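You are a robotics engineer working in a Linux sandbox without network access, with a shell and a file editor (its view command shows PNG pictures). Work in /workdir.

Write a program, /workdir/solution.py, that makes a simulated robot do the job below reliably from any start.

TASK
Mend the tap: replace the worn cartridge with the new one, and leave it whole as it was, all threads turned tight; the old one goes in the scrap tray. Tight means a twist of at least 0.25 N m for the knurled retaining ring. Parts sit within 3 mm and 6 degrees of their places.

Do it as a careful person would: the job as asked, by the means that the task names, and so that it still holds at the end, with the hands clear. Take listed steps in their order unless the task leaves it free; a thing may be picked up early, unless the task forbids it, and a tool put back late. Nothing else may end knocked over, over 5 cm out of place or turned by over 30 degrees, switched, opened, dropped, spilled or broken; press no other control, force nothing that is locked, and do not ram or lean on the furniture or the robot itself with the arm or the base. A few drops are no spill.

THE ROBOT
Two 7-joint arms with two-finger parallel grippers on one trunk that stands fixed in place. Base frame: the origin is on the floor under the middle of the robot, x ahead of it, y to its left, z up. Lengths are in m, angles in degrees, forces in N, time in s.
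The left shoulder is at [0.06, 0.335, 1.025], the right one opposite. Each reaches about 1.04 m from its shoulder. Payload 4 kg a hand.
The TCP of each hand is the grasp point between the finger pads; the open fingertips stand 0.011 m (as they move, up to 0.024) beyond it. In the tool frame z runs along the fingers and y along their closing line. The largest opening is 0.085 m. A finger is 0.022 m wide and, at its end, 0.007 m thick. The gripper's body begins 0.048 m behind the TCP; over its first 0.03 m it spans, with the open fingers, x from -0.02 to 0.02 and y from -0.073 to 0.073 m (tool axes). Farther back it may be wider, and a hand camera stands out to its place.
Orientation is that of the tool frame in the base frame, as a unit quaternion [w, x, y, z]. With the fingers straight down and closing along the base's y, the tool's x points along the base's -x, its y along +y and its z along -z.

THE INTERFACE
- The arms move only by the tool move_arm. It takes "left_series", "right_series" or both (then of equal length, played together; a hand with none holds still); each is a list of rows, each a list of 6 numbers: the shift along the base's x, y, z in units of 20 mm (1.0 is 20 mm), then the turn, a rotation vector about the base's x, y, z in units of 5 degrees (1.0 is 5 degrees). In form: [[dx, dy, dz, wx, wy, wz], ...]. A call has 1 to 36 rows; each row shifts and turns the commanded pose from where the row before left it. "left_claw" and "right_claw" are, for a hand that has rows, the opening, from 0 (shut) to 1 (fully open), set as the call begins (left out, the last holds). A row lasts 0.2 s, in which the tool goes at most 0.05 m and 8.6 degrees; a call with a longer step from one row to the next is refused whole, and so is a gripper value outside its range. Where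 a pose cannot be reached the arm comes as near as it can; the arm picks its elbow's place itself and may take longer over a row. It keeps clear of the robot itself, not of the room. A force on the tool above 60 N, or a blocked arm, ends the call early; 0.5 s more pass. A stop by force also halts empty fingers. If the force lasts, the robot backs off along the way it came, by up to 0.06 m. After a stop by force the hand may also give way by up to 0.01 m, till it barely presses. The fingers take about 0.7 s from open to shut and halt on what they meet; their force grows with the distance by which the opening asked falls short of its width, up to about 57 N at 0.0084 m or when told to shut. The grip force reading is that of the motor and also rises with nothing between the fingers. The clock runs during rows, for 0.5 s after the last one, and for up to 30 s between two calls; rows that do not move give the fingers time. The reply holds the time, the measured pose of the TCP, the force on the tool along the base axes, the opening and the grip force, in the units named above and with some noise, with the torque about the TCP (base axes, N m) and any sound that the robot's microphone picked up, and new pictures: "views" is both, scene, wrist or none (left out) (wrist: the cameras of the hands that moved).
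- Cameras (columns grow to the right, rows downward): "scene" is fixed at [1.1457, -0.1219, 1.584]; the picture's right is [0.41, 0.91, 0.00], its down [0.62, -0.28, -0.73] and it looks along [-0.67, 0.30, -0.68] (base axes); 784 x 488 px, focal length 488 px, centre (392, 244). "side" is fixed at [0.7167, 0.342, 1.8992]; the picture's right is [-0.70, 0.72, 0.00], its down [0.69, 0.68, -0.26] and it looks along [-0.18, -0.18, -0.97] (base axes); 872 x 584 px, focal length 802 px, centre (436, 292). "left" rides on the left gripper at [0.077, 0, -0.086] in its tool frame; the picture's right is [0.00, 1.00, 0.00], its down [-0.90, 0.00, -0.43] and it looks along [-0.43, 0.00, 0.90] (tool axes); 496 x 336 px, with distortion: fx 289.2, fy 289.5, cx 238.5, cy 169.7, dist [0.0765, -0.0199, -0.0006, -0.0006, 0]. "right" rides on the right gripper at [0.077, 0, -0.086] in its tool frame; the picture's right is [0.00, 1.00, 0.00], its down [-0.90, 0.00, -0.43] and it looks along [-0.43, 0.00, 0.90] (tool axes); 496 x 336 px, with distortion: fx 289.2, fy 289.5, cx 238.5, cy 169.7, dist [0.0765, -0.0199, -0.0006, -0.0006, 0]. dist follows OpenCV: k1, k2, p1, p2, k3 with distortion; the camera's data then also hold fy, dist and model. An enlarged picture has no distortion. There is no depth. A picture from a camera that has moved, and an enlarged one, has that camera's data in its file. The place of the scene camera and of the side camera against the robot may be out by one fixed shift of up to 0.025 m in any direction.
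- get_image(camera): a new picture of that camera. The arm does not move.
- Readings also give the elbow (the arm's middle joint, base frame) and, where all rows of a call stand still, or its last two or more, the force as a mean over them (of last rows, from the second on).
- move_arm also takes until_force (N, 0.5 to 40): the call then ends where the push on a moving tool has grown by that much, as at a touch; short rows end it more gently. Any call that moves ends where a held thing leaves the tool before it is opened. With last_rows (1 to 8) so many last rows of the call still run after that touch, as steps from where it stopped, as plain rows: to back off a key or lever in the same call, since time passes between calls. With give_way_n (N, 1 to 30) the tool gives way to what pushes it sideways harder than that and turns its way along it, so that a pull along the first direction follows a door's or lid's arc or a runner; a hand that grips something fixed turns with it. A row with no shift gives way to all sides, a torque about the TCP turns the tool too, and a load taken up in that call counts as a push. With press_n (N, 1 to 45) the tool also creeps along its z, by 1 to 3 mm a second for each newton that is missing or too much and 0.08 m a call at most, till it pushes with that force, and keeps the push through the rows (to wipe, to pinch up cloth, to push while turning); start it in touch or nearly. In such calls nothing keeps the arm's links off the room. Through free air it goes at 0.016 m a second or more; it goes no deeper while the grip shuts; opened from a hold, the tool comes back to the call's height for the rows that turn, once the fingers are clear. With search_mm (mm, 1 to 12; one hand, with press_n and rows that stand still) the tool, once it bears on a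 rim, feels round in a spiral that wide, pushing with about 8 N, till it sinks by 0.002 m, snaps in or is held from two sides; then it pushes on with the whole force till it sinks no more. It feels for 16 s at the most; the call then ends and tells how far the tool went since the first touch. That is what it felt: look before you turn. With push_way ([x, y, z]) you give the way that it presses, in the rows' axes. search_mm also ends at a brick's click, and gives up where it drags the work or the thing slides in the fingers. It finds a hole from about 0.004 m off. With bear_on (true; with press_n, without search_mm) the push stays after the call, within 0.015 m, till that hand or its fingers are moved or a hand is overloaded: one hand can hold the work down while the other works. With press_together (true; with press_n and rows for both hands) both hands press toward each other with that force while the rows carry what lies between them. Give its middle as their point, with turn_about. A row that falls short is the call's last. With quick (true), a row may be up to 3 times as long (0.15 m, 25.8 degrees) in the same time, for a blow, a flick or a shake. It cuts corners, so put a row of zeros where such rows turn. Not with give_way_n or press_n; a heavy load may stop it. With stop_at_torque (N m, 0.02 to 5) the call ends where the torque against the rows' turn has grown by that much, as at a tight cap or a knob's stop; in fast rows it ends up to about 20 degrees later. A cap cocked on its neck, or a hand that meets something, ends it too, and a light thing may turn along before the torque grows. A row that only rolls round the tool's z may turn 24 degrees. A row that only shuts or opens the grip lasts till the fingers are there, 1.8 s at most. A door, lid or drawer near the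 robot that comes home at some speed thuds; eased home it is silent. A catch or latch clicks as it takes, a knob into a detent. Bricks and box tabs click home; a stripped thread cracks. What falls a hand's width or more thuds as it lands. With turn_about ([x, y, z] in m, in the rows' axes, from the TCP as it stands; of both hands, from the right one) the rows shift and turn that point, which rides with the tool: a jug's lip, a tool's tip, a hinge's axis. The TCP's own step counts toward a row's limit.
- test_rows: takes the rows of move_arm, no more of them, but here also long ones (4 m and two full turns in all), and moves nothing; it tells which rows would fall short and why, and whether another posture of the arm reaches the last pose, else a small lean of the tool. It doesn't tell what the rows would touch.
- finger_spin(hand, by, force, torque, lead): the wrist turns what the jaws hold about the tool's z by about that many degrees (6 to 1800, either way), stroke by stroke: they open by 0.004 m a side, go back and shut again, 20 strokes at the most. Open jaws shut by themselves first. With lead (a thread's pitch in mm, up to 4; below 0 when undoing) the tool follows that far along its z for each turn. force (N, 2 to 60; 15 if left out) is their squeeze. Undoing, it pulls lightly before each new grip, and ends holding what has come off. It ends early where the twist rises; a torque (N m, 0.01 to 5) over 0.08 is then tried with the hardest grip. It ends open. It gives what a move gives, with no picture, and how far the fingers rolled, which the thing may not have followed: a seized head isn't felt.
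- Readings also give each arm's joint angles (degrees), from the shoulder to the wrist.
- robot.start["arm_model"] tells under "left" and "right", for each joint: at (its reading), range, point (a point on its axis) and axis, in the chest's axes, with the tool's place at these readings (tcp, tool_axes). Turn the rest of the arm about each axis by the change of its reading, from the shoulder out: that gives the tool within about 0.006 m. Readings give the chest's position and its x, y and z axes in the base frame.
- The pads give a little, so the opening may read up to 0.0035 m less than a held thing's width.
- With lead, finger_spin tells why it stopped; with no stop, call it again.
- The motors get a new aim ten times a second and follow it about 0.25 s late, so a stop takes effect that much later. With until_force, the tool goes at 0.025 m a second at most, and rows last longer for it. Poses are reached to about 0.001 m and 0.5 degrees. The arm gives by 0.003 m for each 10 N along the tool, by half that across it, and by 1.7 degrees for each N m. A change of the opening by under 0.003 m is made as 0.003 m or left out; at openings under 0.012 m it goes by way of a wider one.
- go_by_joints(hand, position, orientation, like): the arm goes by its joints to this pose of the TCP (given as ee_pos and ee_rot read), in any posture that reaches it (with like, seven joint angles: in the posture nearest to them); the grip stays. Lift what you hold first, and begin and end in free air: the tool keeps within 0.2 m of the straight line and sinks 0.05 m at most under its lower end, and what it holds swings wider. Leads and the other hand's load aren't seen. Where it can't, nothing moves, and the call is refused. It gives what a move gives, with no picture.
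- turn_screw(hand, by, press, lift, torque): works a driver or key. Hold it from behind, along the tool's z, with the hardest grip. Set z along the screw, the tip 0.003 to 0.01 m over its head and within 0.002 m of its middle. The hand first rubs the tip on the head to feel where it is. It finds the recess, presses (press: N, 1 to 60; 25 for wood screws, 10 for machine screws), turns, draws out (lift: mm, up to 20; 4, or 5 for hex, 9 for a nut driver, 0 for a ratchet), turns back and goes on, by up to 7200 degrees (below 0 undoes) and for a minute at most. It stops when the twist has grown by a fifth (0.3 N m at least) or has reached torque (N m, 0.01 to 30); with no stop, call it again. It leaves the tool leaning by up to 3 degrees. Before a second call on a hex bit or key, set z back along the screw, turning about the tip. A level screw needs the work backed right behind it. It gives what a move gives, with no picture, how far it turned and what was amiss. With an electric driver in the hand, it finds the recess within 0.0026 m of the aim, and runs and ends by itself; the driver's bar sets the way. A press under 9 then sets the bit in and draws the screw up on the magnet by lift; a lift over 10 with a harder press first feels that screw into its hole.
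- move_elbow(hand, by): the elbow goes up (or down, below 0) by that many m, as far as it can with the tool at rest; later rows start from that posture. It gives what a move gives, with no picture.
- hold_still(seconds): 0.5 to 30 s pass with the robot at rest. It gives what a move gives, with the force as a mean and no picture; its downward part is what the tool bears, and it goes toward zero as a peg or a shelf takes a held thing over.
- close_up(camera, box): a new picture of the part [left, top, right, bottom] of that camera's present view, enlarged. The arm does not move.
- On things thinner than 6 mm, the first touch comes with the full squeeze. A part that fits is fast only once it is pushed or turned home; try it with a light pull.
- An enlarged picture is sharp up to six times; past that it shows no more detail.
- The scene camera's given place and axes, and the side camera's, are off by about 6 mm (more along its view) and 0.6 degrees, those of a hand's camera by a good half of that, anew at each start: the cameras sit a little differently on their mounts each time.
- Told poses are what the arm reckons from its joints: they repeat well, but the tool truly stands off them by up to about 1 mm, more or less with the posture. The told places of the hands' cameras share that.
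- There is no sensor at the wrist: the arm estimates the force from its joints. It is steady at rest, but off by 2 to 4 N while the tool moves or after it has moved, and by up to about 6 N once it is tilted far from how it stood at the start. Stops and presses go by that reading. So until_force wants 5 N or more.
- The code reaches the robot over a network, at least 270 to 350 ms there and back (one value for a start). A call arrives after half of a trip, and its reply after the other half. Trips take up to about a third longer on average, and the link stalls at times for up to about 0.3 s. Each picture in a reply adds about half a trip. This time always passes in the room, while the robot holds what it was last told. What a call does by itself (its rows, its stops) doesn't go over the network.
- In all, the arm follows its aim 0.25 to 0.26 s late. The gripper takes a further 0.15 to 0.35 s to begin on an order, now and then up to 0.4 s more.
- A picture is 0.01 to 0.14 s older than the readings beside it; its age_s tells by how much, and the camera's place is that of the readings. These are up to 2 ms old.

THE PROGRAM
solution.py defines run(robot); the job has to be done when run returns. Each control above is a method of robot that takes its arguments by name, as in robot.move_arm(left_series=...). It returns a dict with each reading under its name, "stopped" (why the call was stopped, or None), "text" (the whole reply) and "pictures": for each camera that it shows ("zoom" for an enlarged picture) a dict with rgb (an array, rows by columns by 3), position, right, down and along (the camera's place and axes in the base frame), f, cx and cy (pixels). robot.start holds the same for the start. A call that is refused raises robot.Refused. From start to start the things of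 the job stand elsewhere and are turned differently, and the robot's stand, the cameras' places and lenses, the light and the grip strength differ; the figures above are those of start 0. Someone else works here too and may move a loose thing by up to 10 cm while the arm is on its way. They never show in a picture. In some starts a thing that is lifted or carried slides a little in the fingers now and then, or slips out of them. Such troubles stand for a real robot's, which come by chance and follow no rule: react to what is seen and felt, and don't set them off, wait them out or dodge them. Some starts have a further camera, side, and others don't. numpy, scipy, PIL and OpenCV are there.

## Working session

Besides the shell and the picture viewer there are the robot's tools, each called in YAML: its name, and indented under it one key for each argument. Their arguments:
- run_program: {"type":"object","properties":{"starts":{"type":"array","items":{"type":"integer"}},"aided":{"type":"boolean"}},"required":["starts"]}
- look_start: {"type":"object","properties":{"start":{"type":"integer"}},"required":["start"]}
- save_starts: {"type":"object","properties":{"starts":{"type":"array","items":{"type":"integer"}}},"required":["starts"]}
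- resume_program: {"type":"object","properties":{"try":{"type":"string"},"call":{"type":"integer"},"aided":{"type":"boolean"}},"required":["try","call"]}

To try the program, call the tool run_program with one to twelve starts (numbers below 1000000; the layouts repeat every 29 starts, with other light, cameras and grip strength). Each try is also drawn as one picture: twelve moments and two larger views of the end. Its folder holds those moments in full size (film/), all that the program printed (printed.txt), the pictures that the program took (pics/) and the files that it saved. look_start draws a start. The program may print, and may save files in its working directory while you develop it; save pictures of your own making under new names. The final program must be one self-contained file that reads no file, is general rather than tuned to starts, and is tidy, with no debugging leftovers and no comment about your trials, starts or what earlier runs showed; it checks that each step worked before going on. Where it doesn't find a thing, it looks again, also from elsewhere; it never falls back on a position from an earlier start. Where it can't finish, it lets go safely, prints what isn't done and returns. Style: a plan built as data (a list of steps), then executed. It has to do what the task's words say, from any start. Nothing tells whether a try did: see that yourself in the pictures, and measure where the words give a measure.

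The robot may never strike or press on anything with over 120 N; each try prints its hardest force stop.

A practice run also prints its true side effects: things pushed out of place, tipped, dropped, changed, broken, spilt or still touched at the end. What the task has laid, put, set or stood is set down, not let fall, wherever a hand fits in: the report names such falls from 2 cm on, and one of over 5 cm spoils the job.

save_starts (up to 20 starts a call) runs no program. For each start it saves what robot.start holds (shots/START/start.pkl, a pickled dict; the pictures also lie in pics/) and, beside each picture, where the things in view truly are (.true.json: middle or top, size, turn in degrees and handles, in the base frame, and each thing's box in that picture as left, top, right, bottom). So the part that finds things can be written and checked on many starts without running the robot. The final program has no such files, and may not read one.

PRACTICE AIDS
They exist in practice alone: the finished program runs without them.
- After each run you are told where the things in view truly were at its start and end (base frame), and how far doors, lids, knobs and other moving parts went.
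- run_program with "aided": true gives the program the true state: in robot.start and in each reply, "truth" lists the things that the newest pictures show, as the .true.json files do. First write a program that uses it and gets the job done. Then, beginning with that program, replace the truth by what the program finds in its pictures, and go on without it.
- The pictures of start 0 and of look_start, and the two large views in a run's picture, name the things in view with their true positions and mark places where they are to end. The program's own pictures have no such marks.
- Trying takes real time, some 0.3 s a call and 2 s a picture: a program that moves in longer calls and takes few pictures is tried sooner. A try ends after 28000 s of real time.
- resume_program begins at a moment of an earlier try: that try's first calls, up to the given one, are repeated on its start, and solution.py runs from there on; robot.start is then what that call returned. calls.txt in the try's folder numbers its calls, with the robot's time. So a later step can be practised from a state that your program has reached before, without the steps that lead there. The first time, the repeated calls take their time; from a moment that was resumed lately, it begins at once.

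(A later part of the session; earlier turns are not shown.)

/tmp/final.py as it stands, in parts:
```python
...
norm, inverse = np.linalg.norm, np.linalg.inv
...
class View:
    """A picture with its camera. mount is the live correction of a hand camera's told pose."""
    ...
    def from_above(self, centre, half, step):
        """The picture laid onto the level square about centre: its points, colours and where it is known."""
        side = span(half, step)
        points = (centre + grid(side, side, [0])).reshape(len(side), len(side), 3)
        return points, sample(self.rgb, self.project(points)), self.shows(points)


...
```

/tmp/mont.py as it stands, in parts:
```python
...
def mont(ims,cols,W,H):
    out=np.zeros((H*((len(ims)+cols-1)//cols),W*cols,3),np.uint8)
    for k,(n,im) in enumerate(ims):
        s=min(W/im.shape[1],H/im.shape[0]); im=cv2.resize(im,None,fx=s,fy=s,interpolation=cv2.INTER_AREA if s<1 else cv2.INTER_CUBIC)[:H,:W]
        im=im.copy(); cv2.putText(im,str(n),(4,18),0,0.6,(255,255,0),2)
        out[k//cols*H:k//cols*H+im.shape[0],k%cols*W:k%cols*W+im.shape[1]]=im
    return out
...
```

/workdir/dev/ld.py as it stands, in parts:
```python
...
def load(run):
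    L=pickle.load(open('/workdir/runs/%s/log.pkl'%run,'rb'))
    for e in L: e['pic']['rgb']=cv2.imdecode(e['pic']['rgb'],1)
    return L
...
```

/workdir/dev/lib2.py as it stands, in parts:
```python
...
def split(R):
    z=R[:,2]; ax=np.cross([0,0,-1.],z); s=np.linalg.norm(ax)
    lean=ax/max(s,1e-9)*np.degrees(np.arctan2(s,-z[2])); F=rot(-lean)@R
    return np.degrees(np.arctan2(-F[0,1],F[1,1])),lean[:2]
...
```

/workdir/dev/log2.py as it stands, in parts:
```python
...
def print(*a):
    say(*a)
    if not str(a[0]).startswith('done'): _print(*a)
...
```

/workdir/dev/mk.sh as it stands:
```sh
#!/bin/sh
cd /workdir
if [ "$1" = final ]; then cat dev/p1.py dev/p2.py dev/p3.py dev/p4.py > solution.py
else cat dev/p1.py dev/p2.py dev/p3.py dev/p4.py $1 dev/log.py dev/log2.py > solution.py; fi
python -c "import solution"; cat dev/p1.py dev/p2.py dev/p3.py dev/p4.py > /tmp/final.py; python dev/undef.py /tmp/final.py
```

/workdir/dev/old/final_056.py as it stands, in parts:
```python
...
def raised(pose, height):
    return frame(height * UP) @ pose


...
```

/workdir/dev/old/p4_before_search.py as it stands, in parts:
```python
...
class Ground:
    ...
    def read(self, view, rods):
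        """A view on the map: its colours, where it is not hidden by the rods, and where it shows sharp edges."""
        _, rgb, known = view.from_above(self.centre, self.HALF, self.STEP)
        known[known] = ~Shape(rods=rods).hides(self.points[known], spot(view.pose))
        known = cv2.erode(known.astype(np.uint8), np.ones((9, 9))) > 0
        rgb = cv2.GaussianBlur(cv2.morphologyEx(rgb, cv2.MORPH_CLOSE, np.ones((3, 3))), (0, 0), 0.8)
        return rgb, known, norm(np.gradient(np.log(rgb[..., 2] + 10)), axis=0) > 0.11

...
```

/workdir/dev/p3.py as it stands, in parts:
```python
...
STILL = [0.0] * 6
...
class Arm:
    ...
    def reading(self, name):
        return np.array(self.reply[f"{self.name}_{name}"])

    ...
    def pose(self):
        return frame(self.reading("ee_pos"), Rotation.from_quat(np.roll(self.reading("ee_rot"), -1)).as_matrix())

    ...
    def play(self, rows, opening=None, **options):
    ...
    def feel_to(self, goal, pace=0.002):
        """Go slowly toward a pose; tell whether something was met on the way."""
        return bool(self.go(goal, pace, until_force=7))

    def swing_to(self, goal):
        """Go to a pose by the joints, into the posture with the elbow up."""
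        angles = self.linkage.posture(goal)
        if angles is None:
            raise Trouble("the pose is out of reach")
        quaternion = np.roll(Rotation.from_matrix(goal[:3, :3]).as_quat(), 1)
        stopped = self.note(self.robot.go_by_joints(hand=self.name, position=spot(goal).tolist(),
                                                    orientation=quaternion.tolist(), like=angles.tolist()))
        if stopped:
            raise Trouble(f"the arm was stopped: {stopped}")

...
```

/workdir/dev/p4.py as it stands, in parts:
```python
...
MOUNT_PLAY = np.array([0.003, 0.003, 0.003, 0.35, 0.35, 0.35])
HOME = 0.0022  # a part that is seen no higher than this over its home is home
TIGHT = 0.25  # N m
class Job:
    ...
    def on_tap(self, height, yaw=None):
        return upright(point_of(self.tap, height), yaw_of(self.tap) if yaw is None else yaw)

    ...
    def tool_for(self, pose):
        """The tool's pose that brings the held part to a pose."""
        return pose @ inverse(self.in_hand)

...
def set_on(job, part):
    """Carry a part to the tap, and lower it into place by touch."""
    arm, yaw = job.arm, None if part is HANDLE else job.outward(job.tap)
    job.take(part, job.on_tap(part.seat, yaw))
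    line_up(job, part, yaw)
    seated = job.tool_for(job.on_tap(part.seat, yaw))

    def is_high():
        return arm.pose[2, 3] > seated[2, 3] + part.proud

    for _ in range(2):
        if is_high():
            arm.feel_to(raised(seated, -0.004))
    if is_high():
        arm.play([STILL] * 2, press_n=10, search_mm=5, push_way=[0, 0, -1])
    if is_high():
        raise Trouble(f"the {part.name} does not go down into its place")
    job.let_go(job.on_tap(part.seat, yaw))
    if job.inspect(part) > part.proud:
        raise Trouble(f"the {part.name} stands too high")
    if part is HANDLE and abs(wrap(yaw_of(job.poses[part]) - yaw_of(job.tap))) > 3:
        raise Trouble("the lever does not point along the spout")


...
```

```bash
cd /workdir; grep -l "mm=5" runs/*/trace.txt 2>/dev/null | wc -l; ls runs/*/trace.txt | wc -l; for f in $(grep -l "mm=5" runs/*/trace.txt); do echo $f; grep -B2 -A2 "mm=5" $f | cut -c1-260; done | tail -60; grep -c "does not go down" runs/*/printed.txt | grep -v ":0"
```

```text
2
69
runs/017_start8/trace.txt
191 t382 move_arm series=[-0.6, 0.5, 0.0, 0.5, 0.2, 0.2] -> [0.5474, 0.2206, 1.0349] y166.4 l0.3 F[0.0, -1.3, -1.4] w0.0241 g33 j3 35 
192 t385 move_arm force=7 series=[0.0, 0.0, -50.0, 0.0, 0.0, 0.0] -> [0.5465, 0.2197, 1.0244] y166.4 l0.3 F[-0.8, 1.1, 1.2] w0.0241 g33 j3 37 
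193 t389 move_arm n=10 mm=5 series=[0.0, 0.0, 0.0, 0.0, 0.0, 0.0] -> [0.5453, 0.2205, 0.993] y166.4 l0.2 F[0.2, 0.2, 2.2] w0.0241 g33 j3 36 ['the left tool went since the first touch: [-0.0018, 0.0005, -0.0319]', 'stopped in row 2 (left hand): it sank and bear
194 t390 move_arm series=[0.0, 0.0, 47.0, 0.0, 0.0, 0.0] -> [0.5453, 0.2209, 1.0399] y166.4 l0.2 F[0.4, 0.4, -1.0] w0.0238 g33 j3 36 
195 get_image left [pic 68]
--
198 t394 move_arm series=[-0.4, -0.1, -0.6, -0.0, -0.3, -0.3] -> [0.545, 0.2174, 1.0346] y166.4 l0.2 F[-0.5, -0.6, -1.6] w0.0238 g33 j3 36 
199 t397 move_arm force=7 series=[0.0, 0.0, -50.0, 0.0, 0.0, 0.0] -> [0.5449, 0.219, 1.023] y166.4 l0.3 F[-1.6, 0.6, 0.9] w0.0238 g32 j3 36 
200 t418 move_arm n=10 mm=5 series=[0.0, 0.0, 0.0, 0.0, 0.0, 0.0] -> [0.5446, 0.2201, 0.9927] y168.6 l0.4 F[0.6, 1.2, 7.1] w0.0238 g33 j3 33 ['the left tool went since the first touch: [0.0, 0.0009, 0.0]']
201 t419 move_arm series=[0.0, 0.0, 47.3, 0.0, 0.0, 0.0] -> [0.5431, 0.2215, 1.0363] y168.6 l0.3 F[0.8, -3.0, -2.4] w0.0238 g33 j3 33 
202 t420 move_arm series=[1.5, -1.4, 3.7, -0.1, -0.6, 0.0] -> [0.5446, 0.2198, 1.0403] y169.2 l0.3 F[0.8, -1.4, -0.5] w0.0238 g33 j3 34 
--
205 t423 move_arm series=[-0.2, -0.9, 0.6, 0.1, -0.1, 0.2] -> [0.5463, 0.2197, 1.0353] y166.4 l0.3 F[0.0, 0.1, 0.0] w0.0238 g33 j3 33 
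206 t426 move_arm force=7 series=[0.0, 0.0, -50.0, 0.0, 0.0, 0.0] -> [0.5453, 0.2198, 1.0226] y166.3 l0.2 F[-4.1, 0.6, -1.3] w0.0238 g33 j3 32 
207 t445 move_arm n=10 mm=5 series=[0.0, 0.0, 0.0, 0.0, 0.0, 0.0] -> [0.5443, 0.2197, 0.9929] y169.7 l1.5 F[-2.0, 0.3, 8.5] w0.0238 g33 j3 31 ['the left tool went since the first touch: [-0.0013, 0.0, 0.0]']
208 t446 move_arm series=[0.0, 0.0, 47.1, 0.0, 0.0, 0.0] -> [0.5438, 0.2195, 1.0346] y169.8 l1.3 F[-1.4, 0.0, -2.3] w0.0238 g33 j3 31 
209 t448 move_arm series=[0.5, 0.2, 5.4, -0.2, -0.2, -0.1] -> [0.544, 0.2197, 1.0399] y169.8 l1.2 F[-1.1, -1.2, -3.2] w0.0238 g33 j3 31 
runs/019_start7/trace.txt
230 t462 move_arm force=7 series=[0.3, -0.1, -61.0, 0.0, 0.0, 0.0] -> [0.6003, 0.127, 1.0086] y159.0 l45.2 F[2.2, 0.7, -0.5] w0.0498 g59 j3 28 
231 t464 move_arm force=7 series=[0.3, 0.1, -26.4, -0.1, -0.1, 0.1] -> [0.6, 0.1274, 1.0084] y159.0 l45.5 F[2.4, 0.5, 1.9] w0.0498 g59 j3 27 
232 t468 move_arm n=10 mm=5 way=[0, 0, -1] series=[0.0, 0.0, 0.0, 0.0, 0.0, 0.0] -> [0.5985, 0.1291, 0.9972] y159.1 l45.6 F[1.9, -0.6, 2.3] w0.0498 g58 j3 18 ['the left tool went since the first touch: [-0.0014, 0.002, -0.0114]', 'stopped in row 2 (left hand):
# set the ring on: the ring does not go down into its place
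# STEP recover
runs/019_start7/printed.txt:1
runs/056_start3005/printed.txt:1
```

```bash
cd /workdir; cat runs/05[3-6]*/printed.txt | grep -v "^done\|holds a twist" | sort | uniq -c | sort -rn; ls -d runs/05[3-6]* | wc -l; grep -h "^# held" runs/04[5-9]*/trace.txt runs/05*/trace.txt | cut -c1-170 | tail -40
```

```text
     11 put the new cartridge in: the new cartridge is not to be seen
      4 set the handle on: it slipped out of the fingers
      3 set the ring on: the ring is no longer where it was seen
      3 put the new cartridge in: the new cartridge is no longer where it was seen
      3 pull the handle off: it slipped out of the fingers
      2 set the ring on: it slipped out of the fingers
      2 put the new cartridge in: it slipped out of the fingers
      2 pull the handle off: the fingers met something on their way to the handle
      1 unscrew the ring: it slipped out of the fingers
      1 set the ring on: the ring does not go down into its place
      1 set the ring on: the fingers met something on their way to the ring
      1 set the handle on: the handle is no longer where it was seen
      1 put the worn cartridge in the scrap tray: it slipped out of the fingers
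      1 pull the handle off: the handle is no longer where it was seen
      1 not done: put the new cartridge in; set the ring on; screw the ring down; tighten the ring; set the handle on; press the handle home; take the hands clear
26
# held new cartridge q 0.71 [0.6546, 0.2579, 0.9768] tilt 0.8 err [-0.9, -0.1, -3.2] true tilt 0 vs expected [-0.3, 0.5, 1.5]
# held ring q 0.84 [0.6554, 0.2577, 1.0078] tilt 1.4 err [1.2, -0.2, -0.4] true tilt 0 vs expected [1.4, 0.6, -1.2]
# held handle q 0.69 [0.6537, 0.2561, 1.0084] tilt 0.5 err [0.5, -0.7, -1.5] true tilt 0 yaw err -0.3 vs expected [-1.2, -0.0, -0.8]grep: runs/04[5-9]*/trace.txt: No such file or directory
```

```bash
cd /workdir; cat > solution.py <<'E'
def run(robot):
    for k in range(8):
        r = robot.move_arm(left_series=[[0] * 6] * 5, give_way_n=3) if k < 1 else robot.move_arm(left_series=[[0, 0, 0.25, 0, 0, 0], [0] * 6])
        t = {t["name"]: (t.get("centre"), t.get("tilt")) for t in robot.get_image(camera="left").get("truth", [])} if k in (0, 7) else {}
        print(r["left_ee_pos"], r["left_ee_rot"], r["left_ft_force"], r["left_width"], r["stopped"], t.get("mixer tap"), t.get("new cartridge"))
E
```

```text
(no output)
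```

resume_program:
  try: "056_start3005"
  call: 189
  aided: true

```text
start 3005: the program ran to its end; ended at 419 s after 10 calls; force stops 0; side effects: mixer tap ring is still touched; picture: runs/062_start3005/film.png
truly, at the start (base frame, m): new cartridge middle [0.471, -0.06, 0.885], turned -63.0 degrees; knurled retaining ring middle [0.545, 0.22, 0.962], turned -90.0 degrees; mixer handle middle [0.545, 0.241, 0.991], turned -90.0 degrees; mixer tap scrap top [0.54, 0.049, 0.854], turned 1.0 degrees; scrap tray middle [0.54, 0.049, 0.864], turned 1.0 degrees; mixer tap middle [0.53, 0.271, 0.912], turned -90.0 degrees
truly, at the end (base frame, m): new cartridge middle [0.542, 0.217, 0.963], turned 48.0 degrees; knurled retaining ring middle [0.538, 0.216, 0.996], turned -59.0 degrees; mixer handle middle [0.58, 0.469, 0.867], turned 149.0 degrees; worn cartridge middle [0.542, 0.051, 0.89], turned -107.0 degrees; mixer tap scrap top [0.54, 0.049, 0.854], turned 1.0 degrees; mixer tap middle [0.528, 0.269, 0.912], turned -92.0 degrees; flat pencil middle [0.681, 0.171, 0.853], turned -82.0 degrees; scrap tray middle [0.54, 0.049, 0.864], turned 1.0 degrees; 13 amp plug fuse middle [0.78, 0.16, 0.853], turned -70.0 degrees; spotlight with spliced lead middle [0.701, 0.369, 0.88], turned -86.0 degrees; handles drawer middle [0.65, 0.263, 0.723], slid to 0.0 (shut 0.0, open 0.359); vice jaw middle [0.77, -0.121, 0.931], slid to 0.03 (shut 0.0, open 0.06); appliance tester switch middle [0.936, 0.14, 0.902], turned to -0.0 degrees (shut 0.0, open 24.0); abrasives drawer middle [0.65, 0.263, 0.61], slid to 0.0 (shut 0.0, open 0.359); appliance test button middle [0.94, 0.085, 0.905], slid to -0.0 (shut 0.0, open 0.004)
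truly, parts that move: handles drawer slides from 0 (shut) to 359 (open) mm: 0 at the start, 0 to 0 on the way, 0 at the end; appliance tester switch turns from 0 (shut) to 24 (open) degrees: -0 at the start, -0 to -0 on the way, -0 at the end; vice jaw slides from 0 (shut) to 60 (open) mm: 30 at the start, 30 to 30 on the way, 30 at the end; appliance test button slides from 0 (shut) to 4 (open) mm: -0 at the start, -0 to -0 on the way, -0 at the end; abrasives drawer slides from 0 (shut) to 359 (open) mm: 0 at the start, 0 to 0 on the way, 0 at the end
[0.5459, 0.2196, 0.9816] [0.005, 0.993, -0.12, 0.012] [13.3, 4.2, 6.9] 0.0492 None ([0.53, 0.271, 0.912], 0) ([0.546, 0.22, 0.963], 0)
[0.5458, 0.2196, 0.9816] [0.005, 0.993, -0.117, 0.013] [15.9, 4.3, -1.3] 0.0492 None None None
[0.5416, 0.2172, 0.9862] [0.002, 0.993, -0.119, 0.007] [6.3, 1.0, -2.4] 0.0492 None None None
[0.54, 0.2166, 0.9913] [0.003, 0.993, -0.119, 0.005] [2.8, 1.8, -1.2] 0.0492 None None None
[0.5391, 0.2157, 0.9965] [0.004, 0.993, -0.119, 0.003] [-0.9, 1.3, -1.6] 0.0492 None None None
[0.5393, 0.2156, 1.0015] [0.004, 0.993, -0.119, 0.003] [0.9, 1.0, -1.1] 0.0492 None None None
[0.5391, 0.2159, 1.0064] [0.004, 0.993, -0.119, 0.003] [1.6, 0.0, -2.1] 0.0492 None None None
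[0.5388, 0.2155, 1.0117] [0.004, 0.993, -0.119, 0.003] [1.0, 1.9, -1.7] 0.0492 None ([0.528, 0.269, 0.912], 0) ([0.542, 0.217, 0.963], 0)
```

```bash
cd /workdir; sh dev/mk.sh final >/dev/null; cmp solution.py dev/old/final_056.py && echo same
```

```text
same
```

```bash
cd /workdir; cat > solution.py <<'E'
import numpy as np
def run(robot):
    r = robot.start; idle = np.array([2.6, 0.1, -0.5])
    for k in range(5):
        push = (np.array(r["left_ft_force"]) - idle) * [1, 1, 0]
        if np.linalg.norm(push) < 3: break
        r = robot.move_arm(left_series=[list(np.r_[0.0003 * push / 0.02, 0, 0, 0]), [0] * 6])
        print("ease", r["left_ee_pos"], r["left_ft_force"])
    for k in range(1,6):
        r = robot.move_arm(left_series=[[0, 0, 0.25, 0, 0, 0], [0] * 6])
        t = {t["name"]: (t.get("centre"), t.get("tilt")) for t in robot.get_image(camera="left").get("truth", [])} if k in (0, 5) else {}
        print(r["left_ee_pos"], r["left_ee_rot"], r["left_ft_force"], r["left_width"], r["stopped"], t.get("mixer tap"), t.get("new cartridge"))
E
```

```text
(no output)
```

resume_program:
  try: "056_start3005"
  call: 189
  aided: true

```text
start 3005: the program ran to its end; ended at 417 s after 8 calls; force stops 0; side effects: mixer tap ring is still touched; picture: runs/063_start3005/film.png
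truly, at the start (base frame, m): new cartridge middle [0.471, -0.06, 0.885], turned -63.0 degrees; knurled retaining ring middle [0.545, 0.22, 0.962], turned -90.0 degrees; mixer handle middle [0.545, 0.241, 0.991], turned -90.0 degrees; mixer tap scrap top [0.54, 0.049, 0.854], turned 1.0 degrees; scrap tray middle [0.54, 0.049, 0.864], turned 1.0 degrees; mixer tap middle [0.53, 0.271, 0.912], turned -90.0 degrees
truly, at the end (base frame, m): new cartridge middle [0.545, 0.22, 0.963], turned 50.0 degrees; knurled retaining ring middle [0.542, 0.218, 0.986], turned -59.0 degrees; mixer handle middle [0.58, 0.469, 0.867], turned 149.0 degrees; worn cartridge middle [0.542, 0.051, 0.89], turned -107.0 degrees; mixer tap scrap top [0.54, 0.049, 0.854], turned 1.0 degrees; mixer tap middle [0.53, 0.271, 0.912], turned -90.0 degrees; flat pencil middle [0.681, 0.171, 0.853], turned -82.0 degrees; scrap tray middle [0.54, 0.049, 0.864], turned 1.0 degrees; 13 amp plug fuse middle [0.78, 0.16, 0.853], turned -70.0 degrees; spotlight with spliced lead middle [0.701, 0.369, 0.88], turned -86.0 degrees; handles drawer middle [0.65, 0.263, 0.723], slid to 0.0 (shut 0.0, open 0.359); abrasives drawer middle [0.65, 0.263, 0.61], slid to 0.0 (shut 0.0, open 0.359); appliance tester switch middle [0.936, 0.14, 0.902], turned to -0.0 degrees (shut 0.0, open 24.0); vice jaw middle [0.77, -0.121, 0.931], slid to 0.03 (shut 0.0, open 0.06); appliance test button middle [0.94, 0.085, 0.905], slid to -0.0 (shut 0.0, open 0.004)
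truly, parts that move: handles drawer slides from 0 (shut) to 359 (open) mm: 0 at the start, 0 to 0 on the way, 0 at the end; appliance tester switch turns from 0 (shut) to 24 (open) degrees: -0 at the start, -0 to -0 on the way, -0 at the end; vice jaw slides from 0 (shut) to 60 (open) mm: 30 at the start, 30 to 30 on the way, 30 at the end; appliance test button slides from 0 (shut) to 4 (open) mm: -0 at the start, -0 to -0 on the way, -0 at the end; abrasives drawer slides from 0 (shut) to 359 (open) mm: 0 at the start, 0 to 0 on the way, 0 at the end
ease [0.546, 0.2196, 0.9816] [6.2, 4.4, 8.1]
ease [0.546, 0.2196, 0.9816] [4.7, 2.0, 8.3]
[0.546, 0.2196, 0.9816] [0.005, 0.993, -0.121, 0.01] [6.5, 1.6, 0.0] 0.0492 None None None
[0.5443, 0.2188, 0.9875] [0.005, 0.993, -0.122, 0.004] [4.1, 1.9, 1.4] 0.0492 None None None
[0.5437, 0.2186, 0.9911] [0.006, 0.993, -0.122, 0.003] [3.6, 2.3, -1.7] 0.0492 None None None
[0.5432, 0.218, 0.9972] [0.006, 0.993, -0.122, 0.003] [1.0, 1.3, -0.4] 0.0492 None None None
[0.5434, 0.2183, 1.0013] [0.006, 0.993, -0.122, 0.003] [1.4, 1.5, -0.2] 0.0492 None ([0.53, 0.271, 0.912], 0) ([0.545, 0.22, 0.963], 0)
```

```bash
cd /workdir; sh dev/mk.sh final >/dev/null; cmp solution.py dev/old/final_056.py && echo same
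```

```text
same
```

```bash
cd /workdir; cat > /tmp/t2.py <<'E'
import sys,json,glob,os; sys.path[:0]=['/workdir/dev']
from off import *
run='056_start3005'
m=np.array([0.00163927,0.00359857,-0.00504549,0.07958897,-0.43849894,-0.01829514])
def V(n):
    f=glob.glob(f'/workdir/runs/{run}/pics/{n:03d}_left.png')[0]; p=json.load(open(f[:-4]+'.json')); p['rgb']=cv2.imread(f)[...,::-1].copy()
    for k in('position','right','down','along'): p[k]=np.array(p[k])
    return View(p,m)
ims=[];lab=[]
ns=sorted(int(os.path.basename(f).split('_')[0]) for f in glob.glob(f'/workdir/runs/{run}/pics/*_left.png'))
c=np.array([0.56,0.58,0.85])
for n in ns:
    if n==0: continue
    v=V(n); _,rgb,known=v.from_above(c,0.1,0.0008)
    if known[80:170,80:170].mean()>0.6 and (n<60 or n>345): ims.append(rgb*known[...,None]); lab.append(n)
print(lab)
mont(ims,6,'/tmp/v/m.png',lab)
E
python3 /tmp/t2.py
```

```text
[6, 12, 15, 26, 28, 31, 39, 352, 357, 367, 369, 378, 380, 382, 389, 392, 395, 398, 401, 404, 412, 422, 432, 435, 442, 445, 453, 456, 462, 465, 474, 492, 496, 515, 519, 538, 542]
```

View /tmp/v/m.png

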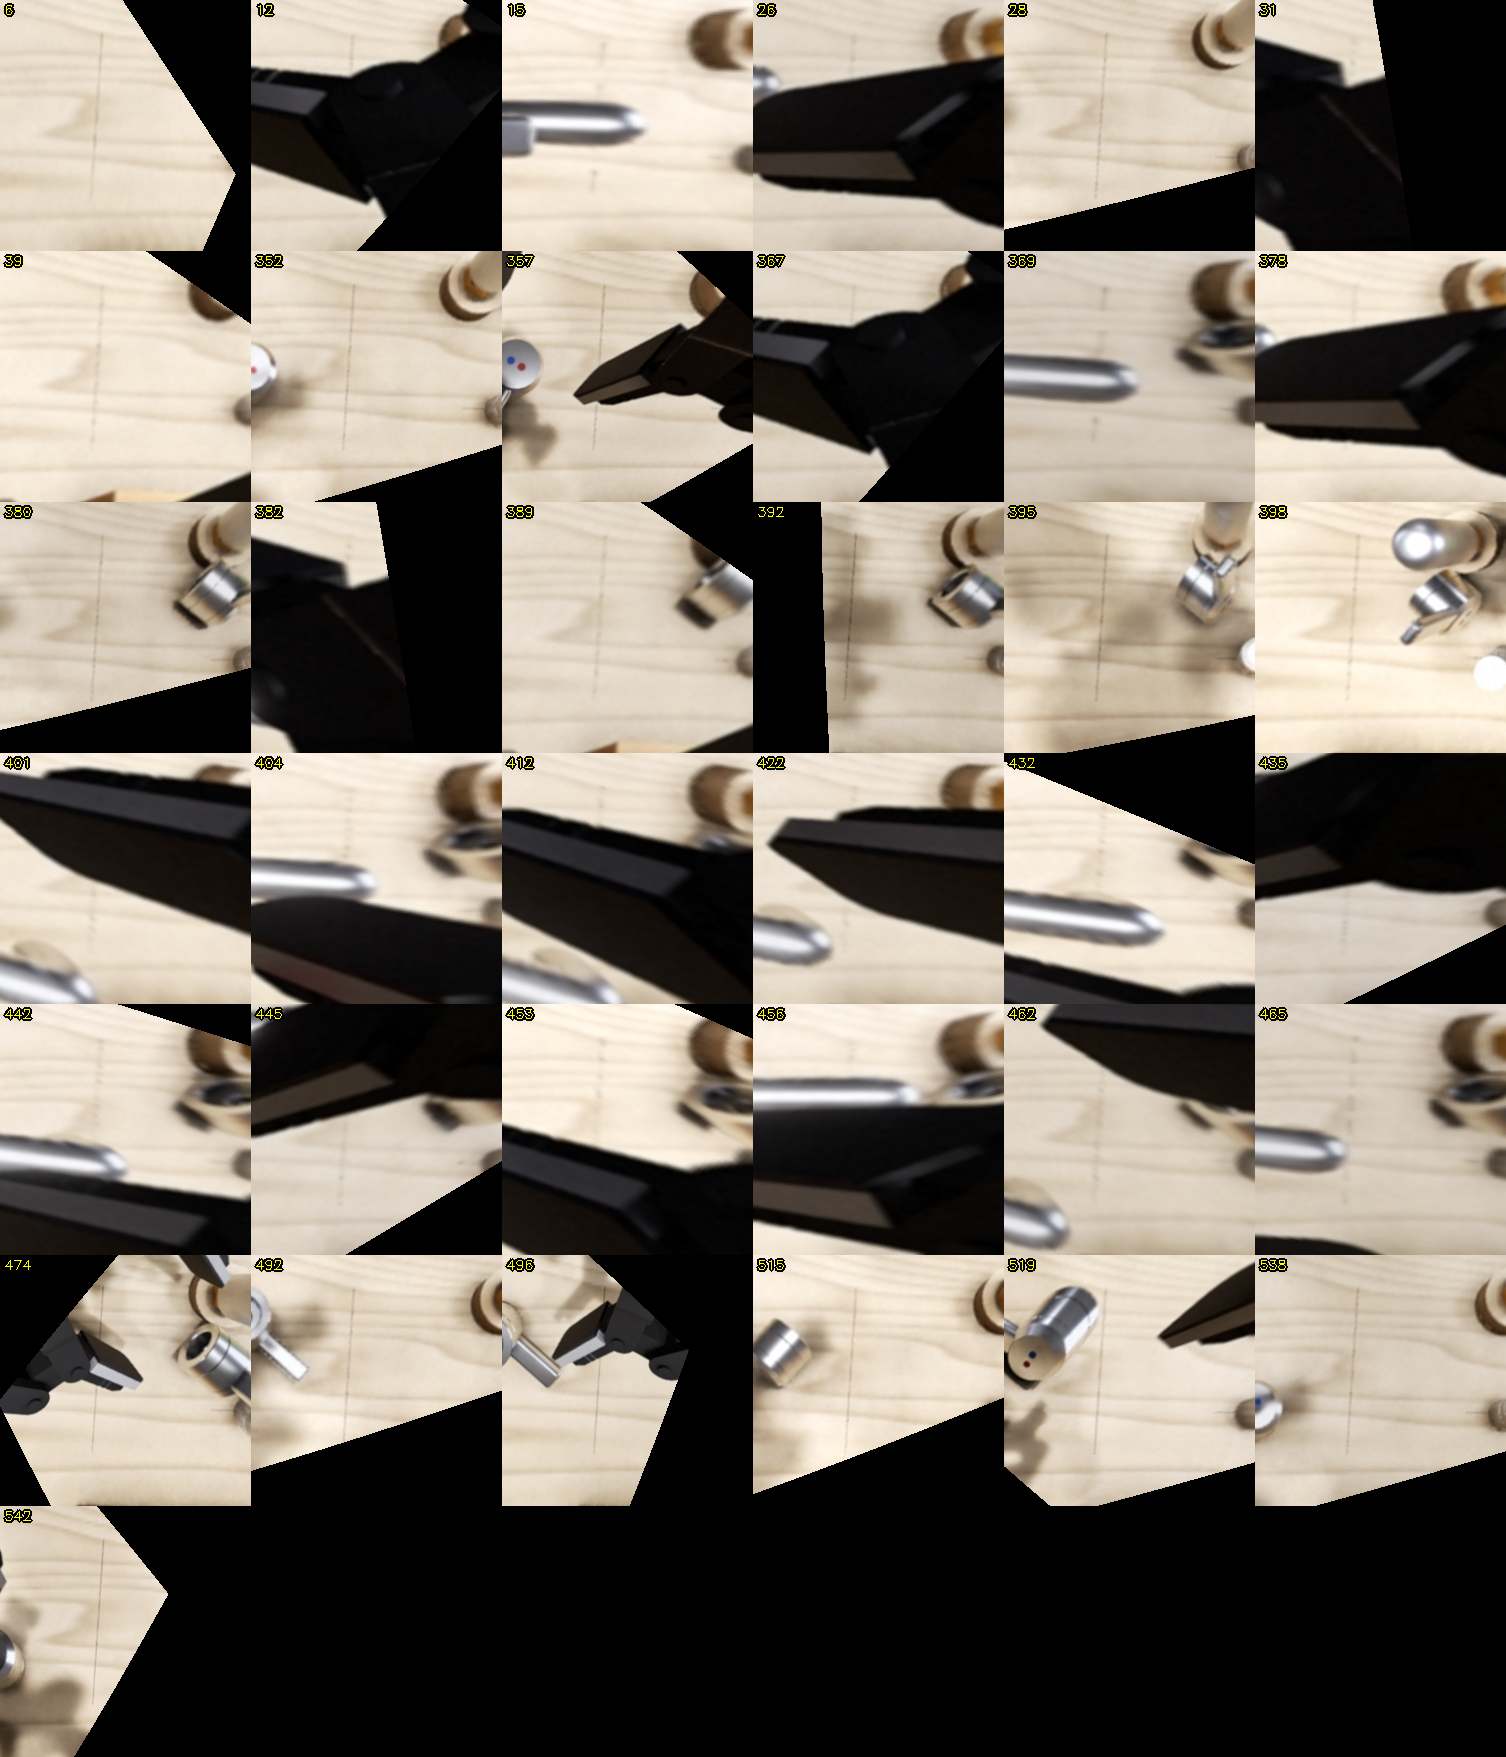

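```bash
cd /workdir/dev; cat > /tmp/e.py <<'E'
import sys; sys.path.insert(0,'/workdir/dev')
def sub(f,old,new):
    s=open(f).read(); assert s.count(old)==1,(f,old); open(f,'w').write(s.replace(old,new))
sub('p3.py','''    def swing_to(self, goal):
''','''    def ease(self, idle):
        """Yield to a sideways push on the tool, till the force reads about as it does when idle."""
        for _ in range(4):
            push = (self.reading("ft_force") - idle)[:2]
            if norm(push) > 3:
                self.play([np.r_[0.00035 * push / 0.02, 0, 0, 0, 0], STILL])
        self.aim = self.pose

    def swing_to(self, goal):
''')
sub('p4.py','''    seated = job.tool_for(job.on_tap(part.seat, yaw))

    def is_high():
        return arm.pose[2, 3] > seated[2, 3] + part.proud

    for _ in range(2):
        if is_high():
            arm.feel_to(raised(seated, -0.004))
    if is_high():
        arm.play([STILL] * 2, press_n=10, search_mm=5, push_way=[0, 0, -1])
    if is_high():
''','''    seated, idle = job.tool_for(job.on_tap(part.seat, yaw)), arm.reading("ft_force")

    def is_high(doubt):
        return arm.pose[2, 3] > seated[2, 3] + part.proud + doubt

    for _ in range(2):
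        if is_high(0):
            arm.feel_to(raised(seated, -0.004))
    if is_high(CREEP):
        arm.play([STILL] * 2, press_n=10, search_mm=5, push_way=[0, 0, -1])
        arm.ease(idle)
    if is_high(CREEP):
''')
sub('p4.py','''HOME = 0.0022''','''CREEP = 0.003  # how far a part may slide down between the pads without being seen to
HOME = 0.0022''')
E
python3 /tmp/e.py; cd /workdir; sh dev/mk.sh final | tail -3; diff solution.py dev/old/final_056.py; cp solution.py dev/old/final_064.py
```

```text
unused globals ['run']
unused methods []
long lines []
742,749d741
<     def ease(self, idle):
<         """Yield to a sideways push on the tool, till the force reads about as it does when idle."""
<         for _ in range(4):
<             push = (self.reading("ft_force") - idle)[:2]
<             if norm(push) > 3:
<                 self.play([np.r_[0.00035 * push / 0.02, 0, 0, 0, 0], STILL])
<         self.aim = self.pose
< 
970d961
< CREEP = 0.003  # how far a part may slide down between the pads without being seen to
1697c1688
<     seated, idle = job.tool_for(job.on_tap(part.seat, yaw)), arm.reading("ft_force")
---
>     seated = job.tool_for(job.on_tap(part.seat, yaw))
1699,1700c1690,1691
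<     def is_high(doubt):
<         return arm.pose[2, 3] > seated[2, 3] + part.proud + doubt
---
>     def is_high():
>         return arm.pose[2, 3] > seated[2, 3] + part.proud
1703c1694
<         if is_high(0):
---
>         if is_high():
1705c1696
<     if is_high(CREEP):
---
>     if is_high():
1707,1708c1698
<         arm.ease(idle)
<     if is_high(CREEP):
---
>     if is_high():
```

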